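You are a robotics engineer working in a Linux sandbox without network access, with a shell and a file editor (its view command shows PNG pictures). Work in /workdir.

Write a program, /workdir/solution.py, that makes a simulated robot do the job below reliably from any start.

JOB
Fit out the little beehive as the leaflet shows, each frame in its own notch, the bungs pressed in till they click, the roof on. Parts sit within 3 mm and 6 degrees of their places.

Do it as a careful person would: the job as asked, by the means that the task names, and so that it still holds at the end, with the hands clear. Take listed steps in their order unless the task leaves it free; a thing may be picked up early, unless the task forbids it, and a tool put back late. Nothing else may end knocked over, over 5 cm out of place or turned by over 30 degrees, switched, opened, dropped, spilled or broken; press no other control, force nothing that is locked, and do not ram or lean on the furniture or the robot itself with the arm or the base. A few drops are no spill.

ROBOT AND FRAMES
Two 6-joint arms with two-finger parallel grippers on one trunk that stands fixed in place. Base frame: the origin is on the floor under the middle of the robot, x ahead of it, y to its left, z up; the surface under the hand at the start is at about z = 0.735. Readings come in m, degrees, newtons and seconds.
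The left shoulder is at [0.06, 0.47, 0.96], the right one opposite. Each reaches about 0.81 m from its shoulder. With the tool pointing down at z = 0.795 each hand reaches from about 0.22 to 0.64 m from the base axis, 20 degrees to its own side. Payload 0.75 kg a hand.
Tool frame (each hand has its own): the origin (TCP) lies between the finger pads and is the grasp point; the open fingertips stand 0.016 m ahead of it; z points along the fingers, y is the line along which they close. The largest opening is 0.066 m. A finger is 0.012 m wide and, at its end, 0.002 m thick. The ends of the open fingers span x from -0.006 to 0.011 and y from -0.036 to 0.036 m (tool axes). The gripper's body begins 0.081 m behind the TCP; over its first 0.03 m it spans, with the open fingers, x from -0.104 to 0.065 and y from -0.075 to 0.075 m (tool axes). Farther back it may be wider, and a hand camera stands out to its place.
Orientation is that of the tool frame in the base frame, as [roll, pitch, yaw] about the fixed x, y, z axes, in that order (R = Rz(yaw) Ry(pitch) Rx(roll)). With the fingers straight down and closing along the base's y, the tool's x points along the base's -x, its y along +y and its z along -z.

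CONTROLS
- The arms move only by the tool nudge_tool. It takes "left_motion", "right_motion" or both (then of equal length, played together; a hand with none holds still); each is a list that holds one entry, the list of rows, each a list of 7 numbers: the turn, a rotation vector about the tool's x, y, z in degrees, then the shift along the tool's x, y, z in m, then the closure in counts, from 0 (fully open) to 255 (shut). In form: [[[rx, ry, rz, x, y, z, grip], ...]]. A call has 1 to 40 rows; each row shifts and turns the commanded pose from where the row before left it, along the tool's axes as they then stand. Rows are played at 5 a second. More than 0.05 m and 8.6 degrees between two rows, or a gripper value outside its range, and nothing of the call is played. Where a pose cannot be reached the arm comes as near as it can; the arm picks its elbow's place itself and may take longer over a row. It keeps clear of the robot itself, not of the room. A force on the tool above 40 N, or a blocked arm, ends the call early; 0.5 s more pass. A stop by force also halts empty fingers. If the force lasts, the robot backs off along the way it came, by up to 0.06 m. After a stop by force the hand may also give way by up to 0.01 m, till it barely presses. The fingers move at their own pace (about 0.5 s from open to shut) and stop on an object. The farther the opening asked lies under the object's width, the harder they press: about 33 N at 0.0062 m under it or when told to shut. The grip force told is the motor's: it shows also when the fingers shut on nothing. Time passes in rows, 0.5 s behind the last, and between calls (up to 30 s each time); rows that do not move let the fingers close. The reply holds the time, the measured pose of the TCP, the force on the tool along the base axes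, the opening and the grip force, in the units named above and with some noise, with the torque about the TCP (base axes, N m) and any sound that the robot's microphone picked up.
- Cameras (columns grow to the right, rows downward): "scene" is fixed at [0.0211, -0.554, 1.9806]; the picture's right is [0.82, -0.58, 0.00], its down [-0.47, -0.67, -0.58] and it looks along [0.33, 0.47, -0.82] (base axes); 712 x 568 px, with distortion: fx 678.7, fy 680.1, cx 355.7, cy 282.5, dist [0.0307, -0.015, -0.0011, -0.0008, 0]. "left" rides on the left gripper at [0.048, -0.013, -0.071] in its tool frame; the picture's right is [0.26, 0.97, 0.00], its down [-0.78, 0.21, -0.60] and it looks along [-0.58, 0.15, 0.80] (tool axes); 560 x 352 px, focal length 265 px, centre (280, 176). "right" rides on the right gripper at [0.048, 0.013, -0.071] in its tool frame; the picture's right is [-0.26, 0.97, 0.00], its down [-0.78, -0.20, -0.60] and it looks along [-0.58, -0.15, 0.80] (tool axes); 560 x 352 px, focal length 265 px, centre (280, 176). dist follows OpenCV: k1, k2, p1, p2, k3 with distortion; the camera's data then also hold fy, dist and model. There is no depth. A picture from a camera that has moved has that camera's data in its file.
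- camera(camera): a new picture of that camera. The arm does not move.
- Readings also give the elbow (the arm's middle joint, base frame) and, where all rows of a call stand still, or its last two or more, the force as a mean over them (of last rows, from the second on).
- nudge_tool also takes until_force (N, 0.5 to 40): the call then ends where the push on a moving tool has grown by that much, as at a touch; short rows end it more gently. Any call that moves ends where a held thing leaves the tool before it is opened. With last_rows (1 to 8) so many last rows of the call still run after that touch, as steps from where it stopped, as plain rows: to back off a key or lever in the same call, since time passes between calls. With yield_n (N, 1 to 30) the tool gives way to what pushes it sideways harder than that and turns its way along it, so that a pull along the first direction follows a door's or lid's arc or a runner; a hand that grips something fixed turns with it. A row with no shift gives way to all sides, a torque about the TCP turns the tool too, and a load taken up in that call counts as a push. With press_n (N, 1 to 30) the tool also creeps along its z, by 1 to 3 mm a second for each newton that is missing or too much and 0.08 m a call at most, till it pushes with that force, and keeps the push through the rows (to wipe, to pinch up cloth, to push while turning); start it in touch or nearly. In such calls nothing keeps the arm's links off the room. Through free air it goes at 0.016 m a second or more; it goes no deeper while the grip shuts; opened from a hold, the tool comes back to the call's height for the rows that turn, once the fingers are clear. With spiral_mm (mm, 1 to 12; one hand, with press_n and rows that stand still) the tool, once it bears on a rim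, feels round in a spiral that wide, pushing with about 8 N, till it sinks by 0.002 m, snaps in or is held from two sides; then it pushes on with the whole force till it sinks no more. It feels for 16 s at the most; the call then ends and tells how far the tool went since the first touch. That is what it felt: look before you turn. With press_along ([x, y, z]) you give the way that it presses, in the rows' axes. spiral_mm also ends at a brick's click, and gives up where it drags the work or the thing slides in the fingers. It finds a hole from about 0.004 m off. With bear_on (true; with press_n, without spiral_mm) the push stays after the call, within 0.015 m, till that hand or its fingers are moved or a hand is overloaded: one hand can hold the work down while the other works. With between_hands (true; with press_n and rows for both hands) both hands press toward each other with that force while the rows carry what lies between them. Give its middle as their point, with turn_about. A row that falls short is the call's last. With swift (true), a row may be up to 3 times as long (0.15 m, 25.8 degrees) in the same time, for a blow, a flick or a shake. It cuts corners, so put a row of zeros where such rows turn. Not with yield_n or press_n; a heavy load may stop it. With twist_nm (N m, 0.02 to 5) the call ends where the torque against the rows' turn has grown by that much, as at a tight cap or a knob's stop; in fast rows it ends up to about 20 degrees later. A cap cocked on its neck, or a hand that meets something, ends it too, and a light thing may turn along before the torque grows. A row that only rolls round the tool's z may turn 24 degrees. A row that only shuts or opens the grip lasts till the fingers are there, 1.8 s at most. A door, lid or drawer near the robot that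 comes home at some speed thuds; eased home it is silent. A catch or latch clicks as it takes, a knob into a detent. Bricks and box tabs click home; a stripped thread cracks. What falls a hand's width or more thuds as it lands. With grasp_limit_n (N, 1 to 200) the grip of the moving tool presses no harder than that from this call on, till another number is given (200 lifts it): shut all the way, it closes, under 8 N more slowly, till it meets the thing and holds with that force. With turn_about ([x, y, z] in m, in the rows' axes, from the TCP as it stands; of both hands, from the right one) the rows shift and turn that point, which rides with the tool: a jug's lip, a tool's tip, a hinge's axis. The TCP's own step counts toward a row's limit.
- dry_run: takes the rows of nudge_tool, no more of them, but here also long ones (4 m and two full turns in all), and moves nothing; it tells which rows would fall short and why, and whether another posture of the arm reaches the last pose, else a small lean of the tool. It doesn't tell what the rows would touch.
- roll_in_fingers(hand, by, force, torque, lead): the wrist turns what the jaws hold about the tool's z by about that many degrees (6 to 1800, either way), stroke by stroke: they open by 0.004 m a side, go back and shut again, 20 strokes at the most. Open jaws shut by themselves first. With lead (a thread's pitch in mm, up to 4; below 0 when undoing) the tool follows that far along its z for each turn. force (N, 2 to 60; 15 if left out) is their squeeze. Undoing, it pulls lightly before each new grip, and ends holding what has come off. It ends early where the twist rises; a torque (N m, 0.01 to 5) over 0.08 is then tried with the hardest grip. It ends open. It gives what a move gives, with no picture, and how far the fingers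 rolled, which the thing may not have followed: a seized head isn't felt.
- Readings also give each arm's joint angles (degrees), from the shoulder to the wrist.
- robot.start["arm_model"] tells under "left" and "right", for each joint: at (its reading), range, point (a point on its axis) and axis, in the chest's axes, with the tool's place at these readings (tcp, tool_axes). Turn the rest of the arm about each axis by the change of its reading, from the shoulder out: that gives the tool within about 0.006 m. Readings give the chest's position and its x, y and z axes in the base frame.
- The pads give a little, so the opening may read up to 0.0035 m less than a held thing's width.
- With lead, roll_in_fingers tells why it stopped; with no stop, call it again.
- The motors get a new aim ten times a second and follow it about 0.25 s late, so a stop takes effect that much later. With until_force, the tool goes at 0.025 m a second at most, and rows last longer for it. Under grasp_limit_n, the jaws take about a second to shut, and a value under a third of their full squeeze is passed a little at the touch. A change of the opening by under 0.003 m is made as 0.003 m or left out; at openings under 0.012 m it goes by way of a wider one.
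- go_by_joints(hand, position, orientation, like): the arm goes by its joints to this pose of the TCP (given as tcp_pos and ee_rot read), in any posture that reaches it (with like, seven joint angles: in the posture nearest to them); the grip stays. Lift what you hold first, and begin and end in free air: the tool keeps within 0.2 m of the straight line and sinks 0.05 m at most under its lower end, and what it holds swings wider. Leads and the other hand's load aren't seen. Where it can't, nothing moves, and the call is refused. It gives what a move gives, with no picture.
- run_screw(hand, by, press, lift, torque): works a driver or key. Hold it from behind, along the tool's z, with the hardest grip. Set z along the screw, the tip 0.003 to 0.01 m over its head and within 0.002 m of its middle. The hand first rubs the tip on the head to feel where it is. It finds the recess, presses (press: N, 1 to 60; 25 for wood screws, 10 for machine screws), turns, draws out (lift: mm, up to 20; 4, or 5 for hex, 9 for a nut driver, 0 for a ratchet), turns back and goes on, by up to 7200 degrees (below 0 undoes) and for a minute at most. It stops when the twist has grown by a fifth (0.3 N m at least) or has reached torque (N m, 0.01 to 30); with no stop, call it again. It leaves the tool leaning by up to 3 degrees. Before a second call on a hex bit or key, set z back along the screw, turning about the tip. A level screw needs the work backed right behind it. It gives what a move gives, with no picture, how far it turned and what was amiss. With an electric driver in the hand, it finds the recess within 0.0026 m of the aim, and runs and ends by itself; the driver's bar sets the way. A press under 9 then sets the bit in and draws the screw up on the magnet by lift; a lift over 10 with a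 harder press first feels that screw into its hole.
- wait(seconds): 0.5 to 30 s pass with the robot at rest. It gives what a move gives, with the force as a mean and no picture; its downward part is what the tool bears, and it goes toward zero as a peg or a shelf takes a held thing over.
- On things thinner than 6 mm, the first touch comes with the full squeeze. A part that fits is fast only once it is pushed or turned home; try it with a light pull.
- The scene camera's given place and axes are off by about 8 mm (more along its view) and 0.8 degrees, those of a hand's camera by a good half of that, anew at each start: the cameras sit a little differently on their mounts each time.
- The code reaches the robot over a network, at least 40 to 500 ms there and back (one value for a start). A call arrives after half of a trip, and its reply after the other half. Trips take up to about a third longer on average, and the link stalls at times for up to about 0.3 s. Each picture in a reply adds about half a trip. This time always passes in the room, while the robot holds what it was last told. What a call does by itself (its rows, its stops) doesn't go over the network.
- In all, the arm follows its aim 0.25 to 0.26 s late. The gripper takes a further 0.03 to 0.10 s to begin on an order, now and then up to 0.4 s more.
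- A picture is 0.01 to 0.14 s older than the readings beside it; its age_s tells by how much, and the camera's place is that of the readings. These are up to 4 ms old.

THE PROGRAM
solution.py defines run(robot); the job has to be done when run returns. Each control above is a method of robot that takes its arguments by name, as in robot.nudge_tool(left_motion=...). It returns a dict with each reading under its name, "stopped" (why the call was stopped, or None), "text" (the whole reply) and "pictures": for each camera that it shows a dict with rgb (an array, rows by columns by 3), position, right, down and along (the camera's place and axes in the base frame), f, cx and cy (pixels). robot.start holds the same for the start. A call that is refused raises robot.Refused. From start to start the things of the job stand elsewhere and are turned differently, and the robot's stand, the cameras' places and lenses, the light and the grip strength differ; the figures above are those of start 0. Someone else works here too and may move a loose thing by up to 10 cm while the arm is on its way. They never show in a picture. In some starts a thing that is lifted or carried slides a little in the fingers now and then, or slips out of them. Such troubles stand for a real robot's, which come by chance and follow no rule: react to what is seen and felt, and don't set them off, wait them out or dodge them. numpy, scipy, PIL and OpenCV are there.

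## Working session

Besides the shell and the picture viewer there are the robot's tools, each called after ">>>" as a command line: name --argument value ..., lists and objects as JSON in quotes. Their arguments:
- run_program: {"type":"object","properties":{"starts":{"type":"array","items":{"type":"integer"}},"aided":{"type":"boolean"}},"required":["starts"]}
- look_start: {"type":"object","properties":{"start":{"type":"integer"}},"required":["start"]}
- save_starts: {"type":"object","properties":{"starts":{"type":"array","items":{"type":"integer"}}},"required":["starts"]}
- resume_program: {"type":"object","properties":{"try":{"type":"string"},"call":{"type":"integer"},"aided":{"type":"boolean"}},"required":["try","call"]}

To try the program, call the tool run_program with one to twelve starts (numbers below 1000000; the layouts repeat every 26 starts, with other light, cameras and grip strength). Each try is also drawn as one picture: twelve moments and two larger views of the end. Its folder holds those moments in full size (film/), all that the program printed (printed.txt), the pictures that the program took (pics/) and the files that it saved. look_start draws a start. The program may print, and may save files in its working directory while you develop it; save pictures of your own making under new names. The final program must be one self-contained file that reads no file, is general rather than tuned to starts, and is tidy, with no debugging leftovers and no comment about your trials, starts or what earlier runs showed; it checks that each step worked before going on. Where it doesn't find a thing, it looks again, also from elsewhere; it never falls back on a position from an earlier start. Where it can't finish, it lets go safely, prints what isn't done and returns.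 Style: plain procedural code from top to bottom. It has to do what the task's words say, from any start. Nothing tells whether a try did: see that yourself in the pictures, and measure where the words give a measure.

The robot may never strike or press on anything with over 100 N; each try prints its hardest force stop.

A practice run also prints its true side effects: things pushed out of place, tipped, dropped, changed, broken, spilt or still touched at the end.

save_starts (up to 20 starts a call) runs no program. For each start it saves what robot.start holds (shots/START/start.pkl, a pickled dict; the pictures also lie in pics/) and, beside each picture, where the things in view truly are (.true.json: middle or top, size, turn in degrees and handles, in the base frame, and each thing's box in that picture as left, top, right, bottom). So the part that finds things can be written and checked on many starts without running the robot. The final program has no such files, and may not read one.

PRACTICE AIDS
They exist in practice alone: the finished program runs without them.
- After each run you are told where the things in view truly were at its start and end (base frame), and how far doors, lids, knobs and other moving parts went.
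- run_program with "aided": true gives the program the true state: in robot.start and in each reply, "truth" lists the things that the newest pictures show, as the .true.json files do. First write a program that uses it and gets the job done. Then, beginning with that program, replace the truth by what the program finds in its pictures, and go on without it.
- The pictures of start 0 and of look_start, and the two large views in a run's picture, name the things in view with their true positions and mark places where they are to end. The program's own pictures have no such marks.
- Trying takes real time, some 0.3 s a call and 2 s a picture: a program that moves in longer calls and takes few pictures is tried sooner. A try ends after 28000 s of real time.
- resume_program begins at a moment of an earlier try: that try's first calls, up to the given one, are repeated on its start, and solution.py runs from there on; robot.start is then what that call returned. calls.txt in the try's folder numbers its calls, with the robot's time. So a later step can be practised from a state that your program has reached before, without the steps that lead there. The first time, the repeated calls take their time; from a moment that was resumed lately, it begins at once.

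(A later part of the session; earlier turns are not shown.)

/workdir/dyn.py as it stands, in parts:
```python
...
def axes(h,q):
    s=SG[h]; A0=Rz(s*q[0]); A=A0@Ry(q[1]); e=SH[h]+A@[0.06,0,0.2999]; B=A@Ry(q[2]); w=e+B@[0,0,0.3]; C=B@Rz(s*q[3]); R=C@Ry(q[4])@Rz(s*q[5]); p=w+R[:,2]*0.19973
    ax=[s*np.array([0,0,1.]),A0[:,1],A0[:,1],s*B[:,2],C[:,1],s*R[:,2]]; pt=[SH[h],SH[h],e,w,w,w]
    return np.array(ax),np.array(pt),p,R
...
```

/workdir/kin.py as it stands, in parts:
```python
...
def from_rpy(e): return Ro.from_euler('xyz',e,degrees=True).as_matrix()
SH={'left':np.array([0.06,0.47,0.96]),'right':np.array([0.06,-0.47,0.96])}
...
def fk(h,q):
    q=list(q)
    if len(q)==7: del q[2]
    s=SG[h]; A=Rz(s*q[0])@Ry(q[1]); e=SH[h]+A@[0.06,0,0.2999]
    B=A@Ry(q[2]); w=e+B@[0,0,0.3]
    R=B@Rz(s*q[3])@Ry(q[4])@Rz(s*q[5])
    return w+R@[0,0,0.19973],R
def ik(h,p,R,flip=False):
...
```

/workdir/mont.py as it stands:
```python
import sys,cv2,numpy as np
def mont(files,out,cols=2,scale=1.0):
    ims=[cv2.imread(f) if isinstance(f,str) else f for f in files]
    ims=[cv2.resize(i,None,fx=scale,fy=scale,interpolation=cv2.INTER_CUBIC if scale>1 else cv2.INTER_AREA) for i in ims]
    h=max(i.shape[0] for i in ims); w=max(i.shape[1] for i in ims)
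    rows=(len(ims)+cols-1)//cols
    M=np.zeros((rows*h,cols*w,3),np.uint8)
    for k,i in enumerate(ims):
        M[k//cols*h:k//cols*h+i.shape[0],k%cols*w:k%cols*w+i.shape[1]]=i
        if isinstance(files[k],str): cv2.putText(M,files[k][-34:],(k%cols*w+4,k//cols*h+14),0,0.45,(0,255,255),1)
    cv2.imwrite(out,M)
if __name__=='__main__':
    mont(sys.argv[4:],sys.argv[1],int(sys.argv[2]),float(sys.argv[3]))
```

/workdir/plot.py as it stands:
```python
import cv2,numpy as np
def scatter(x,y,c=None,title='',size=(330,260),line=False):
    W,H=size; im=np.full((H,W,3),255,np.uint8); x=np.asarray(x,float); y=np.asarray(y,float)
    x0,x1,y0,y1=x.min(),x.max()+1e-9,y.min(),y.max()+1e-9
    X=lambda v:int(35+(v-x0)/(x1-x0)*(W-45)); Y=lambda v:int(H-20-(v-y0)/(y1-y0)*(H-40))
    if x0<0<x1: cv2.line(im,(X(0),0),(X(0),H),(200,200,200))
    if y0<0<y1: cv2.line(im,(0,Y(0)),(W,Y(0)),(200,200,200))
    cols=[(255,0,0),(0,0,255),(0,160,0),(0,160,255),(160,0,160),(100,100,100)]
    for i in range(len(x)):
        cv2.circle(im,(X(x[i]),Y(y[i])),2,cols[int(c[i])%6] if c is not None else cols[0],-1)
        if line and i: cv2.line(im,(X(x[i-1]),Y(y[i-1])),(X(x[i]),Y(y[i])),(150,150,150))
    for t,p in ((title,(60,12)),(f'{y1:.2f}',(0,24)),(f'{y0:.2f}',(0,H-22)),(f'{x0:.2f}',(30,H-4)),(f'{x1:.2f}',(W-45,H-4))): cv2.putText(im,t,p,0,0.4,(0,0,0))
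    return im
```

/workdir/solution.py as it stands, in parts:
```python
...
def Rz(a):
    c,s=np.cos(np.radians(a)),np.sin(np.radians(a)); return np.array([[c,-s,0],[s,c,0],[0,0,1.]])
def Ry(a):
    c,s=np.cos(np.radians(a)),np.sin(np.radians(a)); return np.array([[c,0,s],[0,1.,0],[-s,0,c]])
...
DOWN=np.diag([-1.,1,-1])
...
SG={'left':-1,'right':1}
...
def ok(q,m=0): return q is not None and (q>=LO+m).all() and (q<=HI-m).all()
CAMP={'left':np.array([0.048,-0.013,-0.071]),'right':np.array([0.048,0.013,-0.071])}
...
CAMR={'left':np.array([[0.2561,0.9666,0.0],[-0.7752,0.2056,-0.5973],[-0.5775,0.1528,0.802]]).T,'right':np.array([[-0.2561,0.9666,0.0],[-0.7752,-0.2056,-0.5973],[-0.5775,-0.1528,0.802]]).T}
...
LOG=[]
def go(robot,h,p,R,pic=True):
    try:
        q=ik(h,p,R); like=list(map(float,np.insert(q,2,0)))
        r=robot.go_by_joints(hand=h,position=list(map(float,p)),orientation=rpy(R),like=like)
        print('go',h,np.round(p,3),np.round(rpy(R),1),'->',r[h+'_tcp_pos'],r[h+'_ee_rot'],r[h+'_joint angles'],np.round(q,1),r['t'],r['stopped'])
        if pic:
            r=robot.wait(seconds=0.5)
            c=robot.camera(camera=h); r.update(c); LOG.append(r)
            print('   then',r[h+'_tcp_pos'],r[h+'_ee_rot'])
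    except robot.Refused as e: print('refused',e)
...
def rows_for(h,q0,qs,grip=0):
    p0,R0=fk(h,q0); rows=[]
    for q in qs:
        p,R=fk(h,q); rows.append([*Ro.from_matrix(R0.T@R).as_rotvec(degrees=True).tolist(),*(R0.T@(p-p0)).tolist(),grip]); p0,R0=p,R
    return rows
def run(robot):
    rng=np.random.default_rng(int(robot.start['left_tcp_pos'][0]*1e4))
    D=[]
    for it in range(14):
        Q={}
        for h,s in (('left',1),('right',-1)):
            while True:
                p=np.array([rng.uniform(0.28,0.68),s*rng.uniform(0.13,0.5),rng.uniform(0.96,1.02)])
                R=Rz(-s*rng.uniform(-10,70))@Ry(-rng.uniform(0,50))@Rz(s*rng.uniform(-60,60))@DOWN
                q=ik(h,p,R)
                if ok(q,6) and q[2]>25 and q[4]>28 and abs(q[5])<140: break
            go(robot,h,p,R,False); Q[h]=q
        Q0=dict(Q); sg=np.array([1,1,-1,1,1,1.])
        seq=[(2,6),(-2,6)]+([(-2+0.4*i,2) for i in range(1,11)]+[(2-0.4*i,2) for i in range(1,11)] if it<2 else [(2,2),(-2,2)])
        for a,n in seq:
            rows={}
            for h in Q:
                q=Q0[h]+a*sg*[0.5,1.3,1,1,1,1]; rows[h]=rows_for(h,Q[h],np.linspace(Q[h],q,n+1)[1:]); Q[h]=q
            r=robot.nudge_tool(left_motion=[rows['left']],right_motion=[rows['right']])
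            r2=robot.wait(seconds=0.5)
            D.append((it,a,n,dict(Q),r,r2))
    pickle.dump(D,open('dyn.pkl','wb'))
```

>>> run_program --starts '[16,1,2]'

```text
start 16: the program ran to its end; ended at 268 s after 212 calls; force stops 0; side effects: none; picture: runs/009_start16/film.png
truly, at the start (base frame, m): mating hive box middle [0.526, 0.015, 0.802], turned -90.0 degrees; honey frame middle [0.633, 0.358, 0.785], turned -90.0 degrees; foundation frame middle [0.633, 0.202, 0.785], turned -90.0 degrees; brood frame middle [0.633, 0.41, 0.785], turned -90.0 degrees; foundation frame middle [0.633, 0.254, 0.785], turned -90.0 degrees; honey frame middle [0.633, 0.306, 0.785], turned -90.0 degrees; queen excluder middle [0.455, -0.17, 0.787], turned -90.0 degrees; frame feeder middle [0.455, -0.235, 0.786], turned -90.0 degrees; landing board middle [0.42, -0.36, 0.754], turned -90.0 degrees; entrance block middle [0.49, -0.37, 0.766], turned -90.0 degrees; crown board middle [0.419, 0.294, 0.757], turned -38.0 degrees; hive roof middle [0.623, -0.282, 0.773], turned -90.0 degrees; feed hole bung middle [0.485, -0.3, 0.755], turned -90.0 degrees; feed hole bung middle [0.36, -0.407, 0.746], turned 166.0 degrees; hive parts board middle [0.545, 0.015, 0.745], turned -90.0 degrees
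truly, at the end (base frame, m): mating hive box middle [0.526, 0.015, 0.802], turned -90.0 degrees; honey frame middle [0.633, 0.358, 0.785], turned -90.0 degrees; foundation frame middle [0.633, 0.202, 0.785], turned -90.0 degrees; brood frame middle [0.633, 0.41, 0.785], turned -90.0 degrees; foundation frame middle [0.633, 0.254, 0.785], turned -90.0 degrees; honey frame middle [0.633, 0.306, 0.785], turned -90.0 degrees; queen excluder middle [0.455, -0.17, 0.787], turned -90.0 degrees; frame feeder middle [0.455, -0.235, 0.786], turned -90.0 degrees; landing board middle [0.42, -0.36, 0.754], turned -90.0 degrees; entrance block middle [0.49, -0.37, 0.766], turned -90.0 degrees; crown board middle [0.419, 0.294, 0.757], turned -38.0 degrees; hive roof middle [0.623, -0.282, 0.773], turned -90.0 degrees; feed hole bung middle [0.485, -0.3, 0.755], turned -90.0 degrees; feed hole bung middle [0.36, -0.407, 0.746], turned 166.0 degrees; hive parts board middle [0.545, 0.015, 0.745], turned -90.0 degrees
0.394  0.986] [ 172.3   10.  -149.9] -> [0.4386, -0.3933, 0.9732] [171.5, 8.3, -149.9] [5.7, 4.5, 0.0, 102.1, 11.9, 69.8, -28.8] [  5.6   2.2 102.5  11.9  69.8 -28.7] 175.9 None
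go left [0.659 0.26  0.966] [-151.2   35.2 -179.9] -> [0.6536, 0.2594, 0.9538] [-152.1, 33.5, 179.4] [13.1, 34.6, 0.0, 69.3, 31.4, 42.6, -13.1] [ 12.9  34.2  68.3  32.1  42.1 -13.6] 187.5 None
go right [ 0.603 -0.141  0.998] [-138.    26.7  -66.7] -> [0.5997, -0.1448, 0.9873] [-139.9, 26.4, -67.5] [25.5, 30.2, 0.0, 72.3, 30.2, 37.4, -94.8] [ 25.7  29.8  71.6  30.7  36.9 -95. ] 189.1 None
go left [0.445 0.453 1.019] [-179.    25.5  159.7] -> [0.4484, 0.4511, 1.01] [-178.4, 24.2, 160.1] [-2.6, -7.0, 0.0, 111.1, 13.0, 54.7, -28.5] [ -2.9  -8.9 111.6  13.2  54.7 -28.9] 200.9 None
go right [ 0.535 -0.171  1.012] [-175.5   17.6 -174.6] -> [0.5344, -0.1724, 1.0041] [-174.9, 16.7, -174.3] [36.7, 34.5, 0.0, 51.4, -13.0, 82.5, 32.1] [ 36.7  34.1  50.8 -13.1  82.5  32.3] 203.3 None
go left [0.517 0.467 0.981] [-178.1    6.8 -169.1] -> [0.5132, 0.4676, 0.9747] [-178.0, 6.1, -169.2] [-0.1, 15.4, 0.0, 86.1, 0.9, 72.1, 10.4] [ 0.1 15.4 84.9  0.6 72.6 10.8] 214.6 None
go right [ 0.611 -0.36   0.994] [-176.8    8.  -105.8] -> [0.6095, -0.3595, 0.987] [-177.7, 7.3, -106.0] [9.4, 42.0, 0.0, 40.0, 5.5, 92.8, -64.0] [  9.2  41.3  39.8   5.9  92.6 -64.2] 216.5 None
go left [0.387 0.407 1.013] [-173.2    6.8  162.3] -> [0.3906, 0.4091, 1.0044] [-173.2, 5.6, 162.7] [5.9, -6.1, 0.0, 108.2, 8.0, 74.0, -13.7] [  6.1  -7.8 108.4   8.3  74.3 -13.9] 227.9 None
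go right [ 0.556 -0.496  1.005] [ 176.     9.6 -164.8] -> [0.5571, -0.4949, 0.9829] [175.3, 6.9, -164.4] [-5.6, 25.3, 0.0, 69.5, 6.9, 80.5, -22.3] [ -5.9  22.5  69.9   7.3  80.2 -22.2] 229.2 None
go left [0.482 0.477 0.991] [177.7   7.9 112.3] -> [0.4787, 0.4764, 0.9848] [178.6, 7.6, 112.5] [-4.1, 10.2, 0.0, 91.7, 7.0, 74.5, -73.2] [ -4.1  10.   90.9   7.1  74.6 -73.3] 240.7 None
go right [ 0.562 -0.156  0.967] [166.3  36.1 167. ] -> [0.5615, -0.1574, 0.9644] [166.9, 35.5, 167.1] [37.6, 27.4, 0.0, 77.3, -24.9, 44.1, 59.5] [ 37.7  27.1  77.5 -25.3  43.5  59.8] 242.5 None
go left [0.408 0.233 1.017] [-164.6   25.7 -144.2] -> [0.4093, 0.2329, 1.0037] [-166.8, 25.4, -145.0] [44.1, 1.2, 0.0, 104.1, -25.5, 58.4, 86.4] [ 44.2  -0.8 104.3 -25.5  58.1  86.6] 255.4 None
go right [ 0.491 -0.336  0.988] [-159.5   18.4  -83.9] -> [0.4924, -0.3352, 0.9717] [-161.6, 18.3, -84.7] [10.5, 7.5, 0.0, 101.6, 19.8, 51.9, -91.5] [ 10.5   5.2 101.8  19.8  52.  -91.7] 258.1 None

start 1: the program ran to its end; ended at 342 s after 212 calls; force stops 0; side effects: none; picture: runs/009_start1/film.png
truly, at the start (base frame, m): mating hive box middle [0.526, 0.065, 0.802], turned -90.0 degrees; honey frame middle [0.633, 0.408, 0.785], turned -90.0 degrees; foundation frame middle [0.633, 0.252, 0.785], turned -90.0 degrees; brood frame middle [0.633, 0.46, 0.785], turned -90.0 degrees; foundation frame middle [0.633, 0.304, 0.785], turned -90.0 degrees; honey frame middle [0.633, 0.356, 0.785], turned -90.0 degrees; queen excluder middle [0.455, -0.12, 0.787], turned -90.0 degrees; frame feeder middle [0.455, -0.185, 0.786], turned -90.0 degrees; landing board middle [0.42, -0.31, 0.754], turned -90.0 degrees; entrance block middle [0.49, -0.32, 0.766], turned -90.0 degrees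; crown board middle [0.403, 0.314, 0.756], turned -15.0 degrees; hive roof middle [0.673, -0.271, 0.773], turned 2.0 degrees; feed hole bung middle [0.485, -0.25, 0.755], turned -90.0 degrees; feed hole bung middle [0.425, -0.25, 0.755], turned -90.0 degrees
truly, at the end (base frame, m): mating hive box middle [0.526, 0.065, 0.802], turned -90.0 degrees; honey frame middle [0.633, 0.408, 0.785], turned -90.0 degrees; foundation frame middle [0.633, 0.252, 0.785], turned -90.0 degrees; brood frame middle [0.633, 0.46, 0.785], turned -90.0 degrees; foundation frame middle [0.633, 0.304, 0.785], turned -90.0 degrees; honey frame middle [0.633, 0.356, 0.785], turned -90.0 degrees; queen excluder middle [0.455, -0.12, 0.787], turned -90.0 degrees; frame feeder middle [0.455, -0.185, 0.786], turned -90.0 degrees; landing board middle [0.42, -0.31, 0.754], turned -90.0 degrees; entrance block middle [0.49, -0.32, 0.766], turned -90.0 degrees; crown board middle [0.403, 0.314, 0.756], turned -15.0 degrees; hive roof middle [0.673, -0.271, 0.773], turned 2.0 degrees; feed hole bung middle [0.425, -0.25, 0.755], turned -90.0 degrees; beehive leaflet middle [0.82, 0.065, 0.868], turned -90.0 degrees; hive parts board middle [0.545, 0.065, 0.745], turned -90.0 degrees
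go right [ 0.481 -0.133  1.001] [-143.    26.1 -103.5] -> [0.4813, -0.1351, 0.9983] [-143.2, 25.7, -104.1] [45.9, 13.8, 0.0, 94.6, -34.9, 37.2, 0.4] [ 45.9  13.5  94.7 -34.7  36.7  -0.1] 226.9 None
go left [0.51  0.399 0.979] [170.7  11.5 105. ] -> [0.5085, 0.4002, 0.9568] [173.4, 10.6, 106.0] [5.6, 14.0, 0.0, 92.4, 8.2, 63.6, -70.8] [  5.8  11.7  91.7   8.1  64.1 -71.1] 241.0 None
go right [ 0.58  -0.239  0.984] [ 179.4    9.5 -124.9] -> [0.5785, -0.2391, 0.9746] [179.0, 8.2, -124.9] [22.2, 42.7, 0.0, 41.1, 5.2, 89.9, -32.8] [ 22.   41.9  40.9   5.7  89.6 -32.8] 243.2 None
go left [0.502 0.173 1.011] [178.9   8.8 151.2] -> [0.5011, 0.1755, 1.0038] [178.9, 7.9, 151.0] [34.4, 30.6, 0.0, 56.8, -1.8, 85.0, 5.5] [34.6 30.3 56.1 -2.  85.   5.9] 257.9 None
go right [ 0.504 -0.441  1.011] [177.9  23.4 174.8] -> [0.5051, -0.4393, 0.9957] [178.2, 21.3, 175.1] [4.7, 4.5, 0.0, 99.6, -2.0, 54.8, 10.0] [ 4.5  2.3 99.9 -2.2 54.5 10.2] 260.0 None
go left [0.458 0.388 0.967] [177.4  13.7 107.6] -> [0.4577, 0.3874, 0.9515] [179.5, 12.4, 108.2] [6.3, 8.4, 0.0, 101.5, 12.2, 65.0, -70.2] [  6.    6.1 101.7  12.7  64.8 -70.7] 274.9 None
go right [ 0.576 -0.375  0.984] [ 161.7   31.7 -155.8] -> [0.5722, -0.3744, 0.9756] [161.7, 30.1, -155.7] [-0.1, 20.7, 0.0, 84.7, 34.1, 59.2, -43.2] [ -0.3  20.4  84.1  35.   59.1 -43.8] 276.8 None
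go left [0.603 0.298 0.971] [169.1  21.   95.1] -> [0.6008, 0.3011, 0.9634] [170.1, 20.1, 96.0] [11.9, 32.7, 0.0, 63.4, 16.8, 68.6, -74.5] [ 11.9  32.4  62.7  17.6  68.6 -75.1] 291.6 None
go right [ 0.592 -0.431  0.971] [-178.2   24.  -118.1] -> [0.5892, -0.4286, 0.9632] [-179.6, 23.6, -118.9] [-3.2, 28.2, 0.0, 71.3, 22.2, 70.8, -70.0] [ -3.4  27.8  70.6  22.1  70.8 -70.3] 293.1 None
go left [0.305 0.467 1.015] [159.1  36.5  77.8] -> [0.3069, 0.4682, 1.0086] [160.9, 36.8, 78.8] [-30.7, -19.3, 0.0, 129.4, 40.1, 82.4, -135.7] [ -31.2  -20.9  129.7   40.8   82.7 -136.1] 308.0 None
go right [ 0.338 -0.307  0.983] [150.5  19.3 173.7] -> [0.3387, -0.3081, 0.9757] [151.4, 18.2, 174.1] [18.6, -20.3, 0.0, 133.9, 28.7, 42.0, 2.4] [ 18.8 -21.9 134.2  29.   41.7   2.6] 310.3 None
go left [0.348 0.363 0.987] [-174.5    6.8  170.9] -> [0.3438, 0.3653, 0.9829] [-174.6, 5.8, 170.8] [17.2, -12.8, 0.0, 119.2, 4.9, 67.2, 6.0] [ 17.5 -12.8 118.6   4.8  66.7   6.4] 325.8 None
go right [ 0.616 -0.236  0.967] [-162.6   17.7  -70.1] -> [0.6141, -0.2367, 0.9568] [-164.1, 17.8, -71.1] [17.1, 42.1, 0.0, 48.5, 18.3, 74.1, -92.0] [ 17.1  41.5  47.8  18.4  74.1 -92.6] 328.6 None

start 2: the program ran to its end; ended at 283 s after 212 calls; force stops 0; side effects: none; picture: runs/009_start2/film.png
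truly, at the start (base frame, m): mating hive box middle [0.51, -0.002, 0.802], turned -91.0 degrees; honey frame middle [0.62, 0.339, 0.785], turned -91.0 degrees; foundation frame middle [0.618, 0.183, 0.785], turned -91.0 degrees; brood frame middle [0.62, 0.391, 0.785], turned -91.0 degrees; foundation frame middle [0.619, 0.235, 0.785], turned -91.0 degrees; honey frame middle [0.619, 0.287, 0.785], turned -91.0 degrees; queen excluder middle [0.437, -0.187, 0.787], turned -91.0 degrees; frame feeder middle [0.436, -0.252, 0.786], turned -91.0 degrees; landing board middle [0.336, -0.392, 0.751], turned -173.0 degrees; entrance block middle [0.47, -0.387, 0.766], turned -91.0 degrees; crown board middle [0.397, 0.31, 0.759], turned -50.0 degrees; hive roof middle [0.604, -0.3, 0.773], turned -91.0 degrees; feed hole bung middle [0.32, -0.117, 0.746], turned 165.0 degrees; feed hole bung middle [0.44, -0.322, 0.755], turned -113.0 degrees; hive parts board middle [0.529, -0.003, 0.745], turned -91.0 degrees
truly, at the end (base frame, m): mating hive box middle [0.51, -0.002, 0.802], turned -91.0 degrees; honey frame middle [0.62, 0.339, 0.785], turned -91.0 degrees; foundation frame middle [0.618, 0.183, 0.785], turned -91.0 degrees; brood frame middle [0.62, 0.391, 0.785], turned -91.0 degrees; foundation frame middle [0.619, 0.235, 0.785], turned -91.0 degrees; honey frame middle [0.619, 0.287, 0.785], turned -91.0 degrees; queen excluder middle [0.437, -0.187, 0.787], turned -91.0 degrees; frame feeder middle [0.436, -0.252, 0.786], turned -91.0 degrees; landing board middle [0.336, -0.392, 0.751], turned -173.0 degrees; entrance block middle [0.47, -0.387, 0.766], turned -91.0 degrees; crown board middle [0.397, 0.31, 0.759], turned -50.0 degrees; hive roof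 middle [0.604, -0.3, 0.773], turned -91.0 degrees; feed hole bung middle [0.32, -0.117, 0.746], turned 165.0 degrees; feed hole bung middle [0.44, -0.322, 0.755], turned -113.0 degrees
1.009] [-173.9    7.3  -81.7] -> [0.4872, -0.26, 0.9892] [-176.3, 6.7, -82.6] [23.9, 20.0, 0.0, 76.6, 5.5, 78.0, -74.1] [ 24.1  17.4  76.8   5.4  77.9 -74.5] 184.4 None
go left [0.446 0.397 0.961] [-156.5   15.2 -136.9] -> [0.4452, 0.3967, 0.9602] [-156.9, 15.4, -137.6] [9.3, -5.9, 0.0, 121.0, 4.9, 37.6, 45.3] [  9.1  -5.9 121.    5.   37.5  45.8] 197.0 None
go right [ 0.373 -0.315  1.017] [ 166.    35.5 -168.4] -> [0.3736, -0.3133, 1.008] [166.9, 33.6, -167.4] [22.2, -20.6, 0.0, 128.4, 12.6, 37.8, -2.0] [ 22.  -22.3 128.8  13.   37.1  -1.8] 198.8 None
go left [0.401 0.242 0.993] [-158.2   18.4 -128.2] -> [0.3983, 0.2451, 0.987] [-159.3, 18.1, -128.4] [42.6, -1.6, 0.0, 110.5, -23.3, 53.0, 101.9] [ 42.9  -1.8 109.8 -23.8  53.1 102.4] 211.1 None
go right [ 0.616 -0.39   0.977] [ 166.6   34.3 -155.9] -> [0.612, -0.3896, 0.9689] [166.5, 33.3, -155.8] [-0.7, 25.6, 0.0, 78.7, 32.1, 55.0, -42.9] [ -0.8  25.3  77.8  32.5  55.2 -42.8] 213.1 None
go left [0.403 0.468 0.974] [-172.4   36.6  172.8] -> [0.4031, 0.4672, 0.965] [-171.8, 34.7, 172.8] [-9.5, -16.6, 0.0, 133.8, 31.1, 35.4, -40.6] [ -9.6 -18.3 134.1  31.4  34.7 -40.7] 226.3 None
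go right [ 0.333 -0.31   0.989] [-145.7   25.1 -123.9] -> [0.3337, -0.3103, 0.981] [-146.0, 23.5, -124.4] [49.4, -20.4, 0.0, 135.9, -45.1, 47.3, 27.5] [ 49.5 -22.  136.1 -45.3  47.   27.5] 228.7 None
go left [0.625 0.16  0.969] [161.6  33.  121.5] -> [0.6235, 0.1628, 0.9581] [162.5, 31.9, 122.3] [28.9, 36.9, 0.0, 61.5, -1.7, 45.6, -23.0] [ 29.1  36.5  60.8  -1.6  45.5 -23.3] 241.9 None
go right [ 0.487 -0.376  1.003] [174.1  18.9 171.9] -> [0.4834, -0.3753, 0.9974] [174.6, 18.3, 172.4] [13.2, 3.3, 0.0, 100.1, -1.5, 57.6, 20.4] [12.9  3.3 99.3 -1.3 57.7 20.6] 243.7 None
go left [0.432 0.313 0.961] [179.9  10.6 160.4] -> [0.4323, 0.3123, 0.9475] [179.7, 9.0, 159.9] [23.3, 6.5, 0.0, 104.3, -0.9, 60.2, 3.6] [ 23.2   4.3 104.5  -0.9  60.6   4.1] 256.3 None
go right [ 0.527 -0.36   0.988] [ 149.5   40.3 -166. ] -> [0.5255, -0.3591, 0.9853] [149.9, 39.7, -165.3] [-2.0, 10.3, 0.0, 104.6, 55.3, 51.1, -59.0] [ -2.3  10.1 104.6  56.   50.8 -59.3] 258.4 None
go left [0.353 0.406 0.987] [-149.3   21.9 -146.8] -> [0.3534, 0.4056, 0.981] [-150.6, 21.0, -147.9] [4.3, -28.4, 0.0, 139.7, 20.5, 36.8, 17.9] [  4.1 -29.9 140.   20.9  36.4  18.1] 270.7 None
go right [ 0.331 -0.431  0.968] [ 167.2   43.8 -151.1] -> [0.3319, -0.4315, 0.9631] [166.3, 42.9, -151.5] [-20.3, -24.1, 0.0, 144.7, 53.6, 54.2, -85.2] [-20.4 -25.5 145.   53.8  54.3 -85.1] 272.3 None
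```

```bash
cd /workdir; cat > dyn3.py <<'E'
import pickle
from kin import *
from plot import *
from mont import mont
np.set_printoptions(suppress=True,linewidth=200,precision=2)
exec(open('dyn.py').read().split('for f,N')[0])
ims=[]
DD=[pickle.load(open(f'runs/009_start{s}/dyn.pkl','rb')) for s in (16,1,2)]
def rd(h,r): return ik(h,r[h+'_tcp_pos'],from_rpy(r[h+'_ee_rot']))
for h in SH:
  for j in range(6):
    x=[];y=[];c=[]
    for k,D in enumerate(DD):
        d=[t for t in D if t[0]==0][1:]
        x+=[t[3][h][j]-d[0][3][h][j] for t in d]; y+=[rd(h,t[5])[j]-t[3][h][j] for t in d]; c+=[k]*len(d)
    ims.append(scatter(x,y,c,f'{h} {j} loop',line=True))
for h in SH:
  for j in range(6):
    x=[];y=[];c=[]
    for k,D in enumerate(DD):
        for t in D:
            if abs(abs(t[1])-2)>1e-6: continue
            q=t[3][h]; ax,pt,p,R=axes(h,q); cg=pt[3]+R[:,2]*0.08
            g=-np.cross(ax[j],cg-pt[j])[2] if j not in (0,5) else np.hypot(*(cg-SH[h])[:2])
            x.append(g); y.append(rd(h,t[5])[j]-q[j]); c.append(k+3*(t[1]>0))
    ims.append(scatter(x,y,c,f'{h} {j} e vs grav'))
mont(ims,'v/a.png',6,1)
print(np.std([rd(h,t[5])-rd(h,t[4]) for D in DD for t in D if t[2]==6],0),np.std([rd(h,t[5])-rd(h,t[4]) for D in DD for t in D if t[2]==2 and t[0]<2],0))
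E
python3 dyn3.py
```

```text
[0.041 0.075 0.096 0.111 0.093 0.103] [0.027 0.044 0.058 0.077 0.075 0.069]
```

View /workdir/v/a.png

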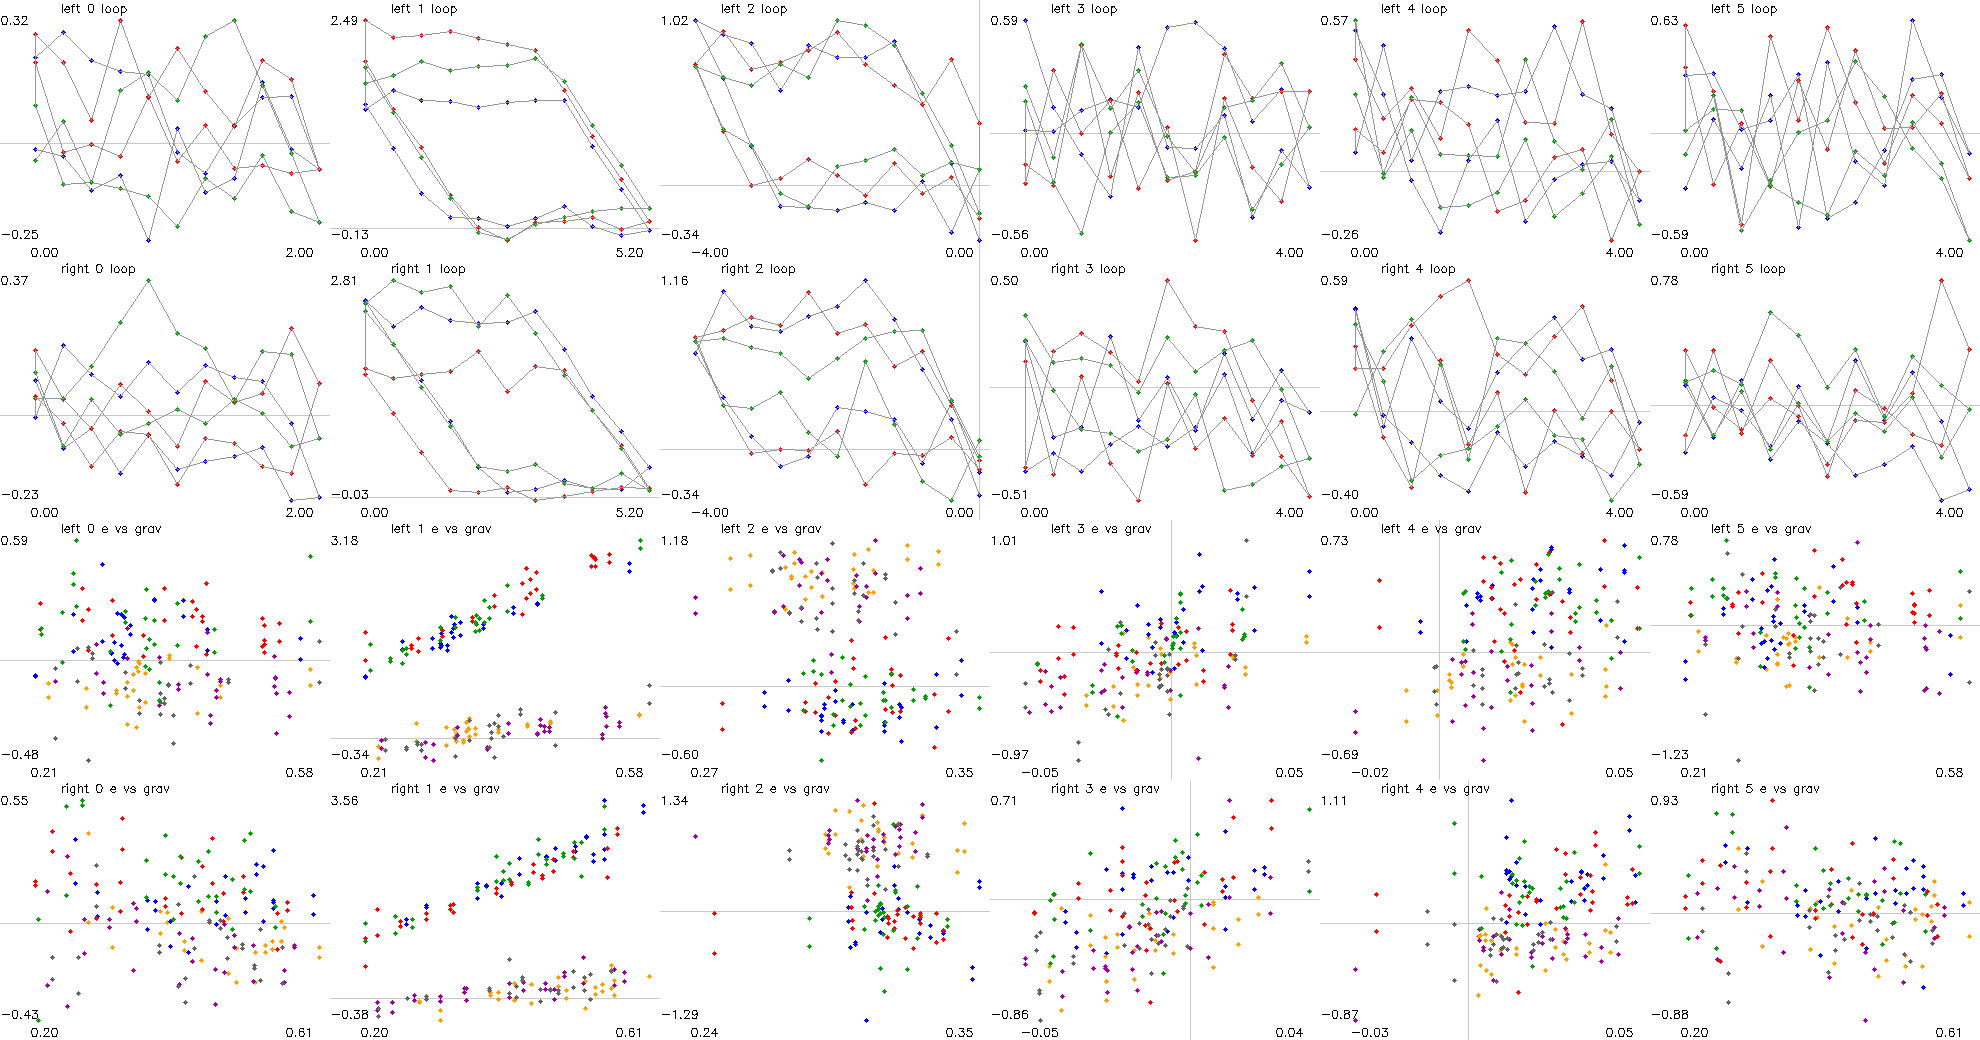

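```bash
cd /workdir; python3 - <<'E'
s=open('solution.py').read().split('def run(robot)')[0].replace("print('go',","0 and print('go',")
open('head2.py','w').write(s)
s+='''
def run(robot):
    D=[]; Q={}
    for size,n in ((0.03,1),(0.1,1),(0.1,5),(0.4,1),(0.4,5),(1.0,1),(1.0,8)):
        for h,s in (('left',1),('right',-1)):
            p=np.array([0.5,s*0.2,1.0]); R=Ry(-30)@DOWN; go(robot,h,p,R,False); Q[h]=ik(h,p,R)
        for a,m in [(1.5,4)]+[(size,n)]*12:
            rows={}
            for h in Q:
                q=Q[h]+a*np.array([-0.5,0.5,-1,1,1,1]); rows[h]=rows_for(h,Q[h],np.linspace(Q[h],q,m+1)[1:]); Q[h]=q
            r=robot.nudge_tool(left_motion=[rows['left']],right_motion=[rows['right']])
            r2=robot.wait(seconds=0.5); r3=robot.wait(seconds=1.0)
            D.append(((size,n),dict(Q),r,r2,r3))
    pickle.dump(D,open('dyn.pkl','wb'))
'''
open('solution.py','w').write(s)
E
```

```text
(no output)
```

>>> run_program --starts '[16]'

```text
start 16: the program ran to its end; ended at 371 s after 287 calls; force stops 0; side effects: none; picture: runs/010_start16/film.png
truly, at the start (base frame, m): mating hive box middle [0.526, 0.015, 0.802], turned -90.0 degrees; honey frame middle [0.633, 0.358, 0.785], turned -90.0 degrees; foundation frame middle [0.633, 0.202, 0.785], turned -90.0 degrees; brood frame middle [0.633, 0.41, 0.785], turned -90.0 degrees; foundation frame middle [0.633, 0.254, 0.785], turned -90.0 degrees; honey frame middle [0.633, 0.306, 0.785], turned -90.0 degrees; queen excluder middle [0.455, -0.17, 0.787], turned -90.0 degrees; frame feeder middle [0.455, -0.235, 0.786], turned -90.0 degrees; landing board middle [0.42, -0.36, 0.754], turned -90.0 degrees; entrance block middle [0.49, -0.37, 0.766], turned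 -90.0 degrees; crown board middle [0.419, 0.294, 0.757], turned -38.0 degrees; hive roof middle [0.623, -0.282, 0.773], turned -90.0 degrees; feed hole bung middle [0.485, -0.3, 0.755], turned -90.0 degrees; feed hole bung middle [0.36, -0.407, 0.746], turned 166.0 degrees; hive parts board middle [0.545, 0.015, 0.745], turned -90.0 degrees
truly, at the end (base frame, m): mating hive box middle [0.526, 0.015, 0.802], turned -90.0 degrees; honey frame middle [0.633, 0.358, 0.785], turned -90.0 degrees; foundation frame middle [0.633, 0.202, 0.785], turned -90.0 degrees; brood frame middle [0.633, 0.41, 0.785], turned -90.0 degrees; foundation frame middle [0.633, 0.254, 0.785], turned -90.0 degrees; honey frame middle [0.633, 0.306, 0.785], turned -90.0 degrees; queen excluder middle [0.455, -0.17, 0.787], turned -90.0 degrees; frame feeder middle [0.455, -0.235, 0.786], turned -90.0 degrees; landing board middle [0.42, -0.36, 0.754], turned -90.0 degrees; entrance block middle [0.49, -0.37, 0.766], turned -90.0 degrees; crown board middle [0.419, 0.294, 0.757], turned -38.0 degrees; hive roof middle [0.623, -0.282, 0.773], turned -90.0 degrees; feed hole bung middle [0.485, -0.3, 0.755], turned -90.0 degrees; feed hole bung middle [0.36, -0.407, 0.746], turned 166.0 degrees; hive parts board middle [0.545, 0.015, 0.745], turned -90.0 degrees; beehive leaflet middle [0.82, 0.015, 0.868], turned -90.0 degrees
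```

```bash
cd /workdir; python3 - <<'E'
import pickle
from kin import *
np.set_printoptions(suppress=True,linewidth=200,precision=2)
D=pickle.load(open('runs/010_start16/dyn.pkl','rb'))
def rd(h,r): return ik(h,r[h+'_tcp_pos'],from_rpy(r[h+'_ee_rot']))
for k in dict.fromkeys(d[0] for d in D):
    for h in SH:
        d=[t for t in D if t[0]==k][1:]
        e=np.array([rd(h,t[4])-t[1][h] for t in d]); c=np.array([t[4][h+'_tcp_pos']-fk(h,t[1][h])[0] for t in d])*1000
        print(k,h,'sd e',e.std(0),'sd de',np.diff(e,axis=0).std(0),'cart',c.std(0),np.diff(c,axis=0).std(0),'settle',np.std([np.array(t[3][h+'_tcp_pos'])-t[2][h+'_tcp_pos'] for t in d])*1000,np.std([np.array(t[3][h+'_tcp_pos'])-t[4][h+'_tcp_pos'] for t in d])*1000)
d=[t for t in D if t[0]==(0.03,1)]
for t in d: print([((t[i][h+'_tcp_pos']-fk(h,t[1][h])[0])*1000) for h in SH for i in (2,3,4)])
E
```

```text
(0.03, 1) left sd e [0.05 0.04 0.09 0.1  0.06 0.08] sd de [0.04 0.03 0.11 0.1  0.09 0.06] cart [0.3  0.22 0.25] [0.23 0.26 0.34] settle 0.0 0.016433554953052674
(0.03, 1) right sd e [0.03 0.03 0.04 0.13 0.04 0.15] sd de [0.04 0.03 0.05 0.13 0.05 0.12] cart [0.19 0.09 0.2 ] [0.09 0.07 0.27] settle 0.05951190357119152 0.0
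(0.1, 1) left sd e [0.06 0.06 0.12 0.11 0.14 0.19] sd de [0.07 0.08 0.18 0.13 0.17 0.21] cart [0.29 0.38 0.46] [0.38 0.38 0.57] settle 0.016433554953052674 0.01643355495305724
(0.1, 1) right sd e [0.05 0.08 0.24 0.14 0.26 0.11] sd de [0.06 0.11 0.28 0.19 0.31 0.14] cart [0.15 0.38 0.74] [0.24 0.2  0.33] settle 0.03458305443885379 0.016433554953052674
(0.1, 5) left sd e [0.13 0.17 0.09 0.13 0.12 0.17] sd de [0.06 0.02 0.13 0.14 0.16 0.21] cart [0.45 0.82 1.74] [0.32 0.29 0.59] settle 0.057467113515485904 0.0
(0.1, 5) right sd e [0.08 0.13 0.25 0.2  0.24 0.13] sd de [0.06 0.06 0.22 0.24 0.23 0.2 ] cart [0.57 0.92 2.08] [0.32 0.55 0.91] settle 0.06871842709362105 0.0
(0.4, 1) left sd e [0.07 0.19 0.24 0.15 0.19 0.17] sd de [0.1  0.12 0.18 0.25 0.2  0.23] cart [0.63 0.4  0.6 ] [0.49 0.56 0.56] settle 0.2862054860531438 0.022906142364540038
(0.4, 1) right sd e [0.08 0.2  0.19 0.12 0.18 0.09] sd de [0.11 0.1  0.17 0.18 0.13 0.09] cart [0.5  0.34 1.06] [0.62 0.53 0.5 ] settle 0.18019194155807403 0.022906142364540034
(0.4, 5) left sd e [0.06 0.37 0.26 0.19 0.33 0.21] sd de [0.09 0.16 0.27 0.22 0.29 0.35] cart [0.37 0.45 2.48] [0.61 0.7  1.4 ] settle 0.08748897637791662 0.016433554953052674
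(0.4, 5) right sd e [0.04 0.5  0.27 0.1  0.32 0.15] sd de [0.06 0.1  0.25 0.14 0.27 0.12] cart [0.41 0.4  3.66] [0.46 0.71 1.36] settle 0.05241100628920044 0.016433554953052678
(1.0, 1) left sd e [0.06 0.26 0.31 0.17 0.26 0.15] sd de [0.08 0.28 0.46 0.25 0.38 0.22] cart [0.47 0.46 2.06] [0.53 0.79 1.49] settle 0.17818962711077432 0.022906142364540038
(1.0, 1) right sd e [0.09 0.28 0.21 0.18 0.2  0.19] sd de [0.12 0.19 0.21 0.24 0.22 0.2 ] cart [0.35 0.33 2.25] [0.42 0.48 1.69] settle 0.20190069065977045 0.022906142364543212
(1.0, 8) left sd e [0.11 0.25 0.22 0.15 0.28 0.16] sd de [0.13 0.22 0.24 0.19 0.26 0.25] cart [0.49 0.55 2.21] [0.59 0.82 1.94] settle 0.1571348402636629 0.02290614236455275
(1.0, 8) right sd e [0.08 0.3  0.16 0.15 0.18 0.18] sd de [0.09 0.24 0.25 0.21 0.31 0.31] cart [0.4  0.3  2.74] [0.66 0.41 1.96] settle 0.11533633051126346 0.022906142364540038
[array([-3.69,  0.15, -8.87]), array([-3.79,  0.15, -8.97]), array([-3.69,  0.15, -8.97]), array([-3.19, -0.65, -7.37]), array([-2.79, -0.75, -7.37]), array([-2.79, -0.75, -7.37])]
[array([-3.74,  0.1 , -8.97]), array([-3.74,  0.1 , -8.97]), array([-3.74,  0.1 , -8.97]), array([-2.84, -0.7 , -7.37]), array([-2.84, -0.7 , -7.37]), array([-2.84, -0.7 , -7.37])]
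[array([-3.2 , -0.25, -7.86]), array([-3.2 , -0.25, -7.86]), array([-3.2 , -0.25, -7.86]), array([-2.9 , -0.65, -7.36]), array([-2.9 , -0.65, -7.36]), array([-2.9 , -0.65, -7.36])]
[array([-2.75,  0.5 , -8.16]), array([-2.75,  0.5 , -8.16]), array([-2.75,  0.5 , -8.16]), array([-2.95, -0.6 , -7.36]), array([-2.95, -0.6 , -7.36]), array([-2.95, -0.6 , -7.36])]
[array([-2.8 ,  0.46, -8.15]), array([-2.8 ,  0.46, -8.15]), array([-2.8 ,  0.46, -8.15]), array([-3.  , -0.56, -7.35]), array([-3.  , -0.56, -7.35]), array([-3.  , -0.56, -7.35])]
[array([-2.86,  0.41, -8.14]), array([-2.86,  0.41, -8.14]), array([-2.86,  0.41, -8.14]), array([-3.46, -0.41, -7.44]), array([-3.26, -0.61, -7.34]), array([-3.26, -0.61, -7.34])]
[array([-2.91,  0.36, -8.14]), array([-2.91,  0.36, -8.14]), array([-2.91,  0.36, -8.14]), array([-3.31, -0.56, -7.34]), array([-3.31, -0.56, -7.34]), array([-3.31, -0.56, -7.34])]
[array([-3.06,  0.41, -8.33]), array([-3.06,  0.41, -8.33]), array([-3.06,  0.41, -8.33]), array([-3.36, -0.51, -7.33]), array([-3.36, -0.51, -7.33]), array([-3.36, -0.51, -7.33])]
[array([-3.12,  0.36, -8.33]), array([-3.12,  0.36, -8.33]), array([-3.12,  0.36, -8.33]), array([-3.42, -0.46, -7.33]), array([-3.32, -0.46, -7.33]), array([-3.32, -0.46, -7.33])]
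[array([-3.17,  0.32, -8.32]), array([-3.17,  0.32, -8.32]), array([-3.17,  0.32, -8.32]), array([-3.37, -0.52, -7.32]), array([-3.37, -0.62, -7.32]), array([-3.37, -0.62, -7.32])]
[array([-3.42,  0.57, -8.31]), array([-3.42,  0.57, -8.31]), array([-3.42,  0.57, -8.31]), array([-3.32, -0.47, -7.71]), array([-3.32, -0.47, -7.71]), array([-3.32, -0.47, -7.71])]
[array([-3.48,  0.52, -8.31]), array([-3.48,  0.52, -8.31]), array([-3.48,  0.52, -8.21]), array([-3.28, -0.42, -7.01]), array([-3.18, -0.42, -6.91]), array([-3.18, -0.42, -6.91])]
[array([-3.53,  0.47, -8.2 ]), array([-3.53,  0.47, -8.2 ]), array([-3.53,  0.47, -8.2 ]), array([-3.23, -0.37, -6.9 ]), array([-3.23, -0.37, -6.9 ]), array([-3.23, -0.37, -6.9 ])]
```

```bash
cd /workdir; cat head2.py > head3.py; cat >> head3.py <<'E'
CMD={}; GRIP={'left':0,'right':0}
def sag(h,q,dq):
    p,R=fk(h,q); L=np.hypot(*(p-0.12*R[:,2]-SH[h])[:2])
    hi=np.array([0.1,5.4*L-0.05,0.75,0.15,0.35,0.15]); lo=np.array([-0.1,1.3*L-0.45,-0.2,-0.15,-0.05,-0.15])
    return np.where(dq>0,lo,hi)
def jmove(robot,h,q1):
    q0=CMD[h]; q1=q1-sag(h,q1,q1-q0)
    n=int(np.ceil(max(abs(q1-q0).max()/5,abs(q1-q0)[:3].sum()/3.5,abs(q1-q0).sum()/8,2)))
    rows=rows_for(h,q0,np.linspace(q0,q1,n+1)[1:],GRIP[h])
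    for i in range(0,n,40):
        r=robot.nudge_tool(**{h+'_motion':[rows[i:i+40]]})
        if r['stopped'] or 'short' in r['text']: print(r['stopped'],[l for l in r['text'].split('\n') if 'short' in l])
    CMD[h]=q1; return r
def high(h,q):
    q=q.copy()
    while fk(h,q)[0][2]<1.0: q[1]-=1
    return q
def home(robot,h):
    p=np.array([0.38,-SG[h]*0.35,1.05]); go(robot,h,p,DOWN,False); CMD[h]=ik(h,p,DOWN)
def snap(robot,h,tag):
    r=robot.wait(seconds=0.5); r.update(robot.camera(camera=h)); r['tag']=tag; r['h']=h; LOG.append(r)
GP=np.array([[x,y,z] for x in (-0.104,0,0.065) for y in (-0.075,0,0.075) for z in (-0.081,-0.11)]+[[0,y,0.016] for y in (-0.036,0.036)]+[[x,y,-0.06] for x in (-0.02,0.02) for y in (-0.06,0.06)]+[[0.06,0,-0.055]])
def floor(P,hy):
    z=np.full(len(P),0.78); x,y=P[:,0],P[:,1]-hy
    z[(x>0.46)&(x<0.65)&(abs(y)<0.155)]=0.87
    z[(x>0.55)&(x<0.72)&(y>0.15)&(y<0.43)]=0.835
    z[(x>0.37)&(x<0.54)&(y<-0.15)&(y>-0.3)]=0.84
    z[(x>0.52)&(x<0.72)&(y<-0.15)&(y>-0.46)&(z<0.81)]=0.81
    z[(x>0.70)&(abs(y)<0.25)]=1.05
    return z
def views(robot,h,tag,T,specs,hy=0.015):
    for az,el,d,*px in specs:
        T=np.array(T); best=None
        u0=np.array([np.cos(np.radians(az))*np.cos(np.radians(el)),np.sin(np.radians(az))*np.cos(np.radians(el)),np.sin(np.radians(el))])
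        for dd in (d,d+0.02,d+0.04,d+0.06):
            cam=T+dd*u0; px_=px or (285,90)
            u=CAMR[h]@np.array([(px_[0]-280)/265,(px_[1]-176)/265,1]); u/=np.linalg.norm(u)
            R0=Ro.align_vectors([-u0],[u])[0].as_matrix()
            for a in range(-180,180,10):
                R=Ro.from_rotvec(u0*np.radians(a)).as_matrix()@R0; p=cam-R@CAMP[h]; q=ik(h,p,R)
                if not(ok(q,5) and q[2]>22 and q[4]>18 and abs(q[3])<130): continue
                P=p+GP@R.T
                if (P[:,2]<floor(P,hy)+0.005).any(): continue
                c=abs(q[5])+abs(q[3])
                if best is None or c<best[0]: best=(c,q)
            if best: break
        if not best: print('none',tag,az,el,d); continue
        if robot is None: continue
        q=best[1]
        jmove(robot,h,high(h,CMD[h])); jmove(robot,h,high(h,q)); jmove(robot,h,q); snap(robot,h,f'{tag} {az} {el}')
E
cp head3.py solution.py; cat >> solution.py <<'E'
def run(robot):
    if robot: home(robot,'left'); home(robot,'right')
    h='right'
    views(robot,h,'block',[0.49,-0.37,0.766],[(180,40,0.11),(225,40,0.11),(270,40,0.11),(180,85,0.13),(150,60,0.12)])
    views(robot,h,'landing',[0.42,-0.36,0.754],[(180,35,0.12),(225,45,0.12),(270,35,0.12),(180,88,0.13),(0,65,0.13)])
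    views(robot,h,'bung',[0.36,-0.407,0.746],[(180,30,0.11),(225,50,0.11),(180,88,0.13)])
    views(robot,h,'feeder',[0.455,-0.235,0.80],[(180,40,0.16),(225,40,0.16),(270,35,0.16),(250,60,0.15),(180,88,0.16)])
    views(robot,h,'excl',[0.455,-0.17,0.80],[(180,40,0.16),(140,40,0.16),(110,60,0.15),(180,88,0.16)])
    views(robot,h,'roof',[0.623,-0.282,0.79],[(180,50,0.25),(230,45,0.25),(180,80,0.25),(200,60,0.14),(260,45,0.14)])
    views(robot,h,'front',[0.47,0.015,0.77],[(180,25,0.12),(180,50,0.13),(220,30,0.12),(250,40,0.12),(200,75,0.16),(180,35,0.25)])
    views(robot,h,'top',[0.555,-0.04,0.85],[(180,50,0.17),(230,50,0.17),(200,75,0.17),(260,60,0.17),(200,70,0.28)])
    if robot:
        jmove(robot,h,high(h,CMD[h])); home(robot,h)
        for g in (0,64,128,192,255):
            robot.nudge_tool(right_motion=[[[0,0,0,0,0,0,g]]],left_motion=[[[0,0,0,0,0,0,g]]]); snap(robot,'right',f'grip {g}'); snap(robot,'left',f'grip {g}')
        robot.nudge_tool(right_motion=[[[0,0,0,0,0,0,0]]],left_motion=[[[0,0,0,0,0,0,0]]])
    h='left'
    views(robot,h,'brood',[0.633,0.41,0.795],[(90,35,0.15),(135,35,0.15),(180,35,0.17),(120,60,0.15),(180,80,0.17)])
    views(robot,h,'found',[0.633,0.202,0.795],[(220,35,0.16),(180,50,0.17),(230,60,0.16),(180,80,0.17)])
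    views(robot,h,'crown',[0.419,0.294,0.76],[(180,88,0.28),(180,50,0.25),(120,45,0.22),(230,45,0.2),(180,80,0.15)])
    views(robot,h,'front',[0.47,0.015,0.77],[(140,30,0.12),(110,40,0.12),(160,75,0.16)])
    views(robot,h,'top',[0.555,0.07,0.85],[(180,50,0.17),(130,50,0.17),(160,75,0.17),(100,60,0.17),(160,70,0.28)])
    if robot:
        jmove(robot,h,high(h,CMD[h])); home(robot,h)
        for a in (0,45,90,135):
            go(robot,'right',[0.42,-0.33,1.32],Rz(40)@Ry(-90)@Rz(a-45)@DOWN,False); r=robot.wait(seconds=0.5); r.update(robot.camera(camera='scene')); r['tag']='self'; r['h']='scene'; LOG.append(r)
        pickle.dump(LOG,open('log.pkl','wb'))
E
python3 -c "
import solution; solution.run(None)"
```

```text
none bung 180 30 0.11
none front 250 40 0.12
none front 110 40 0.12
```

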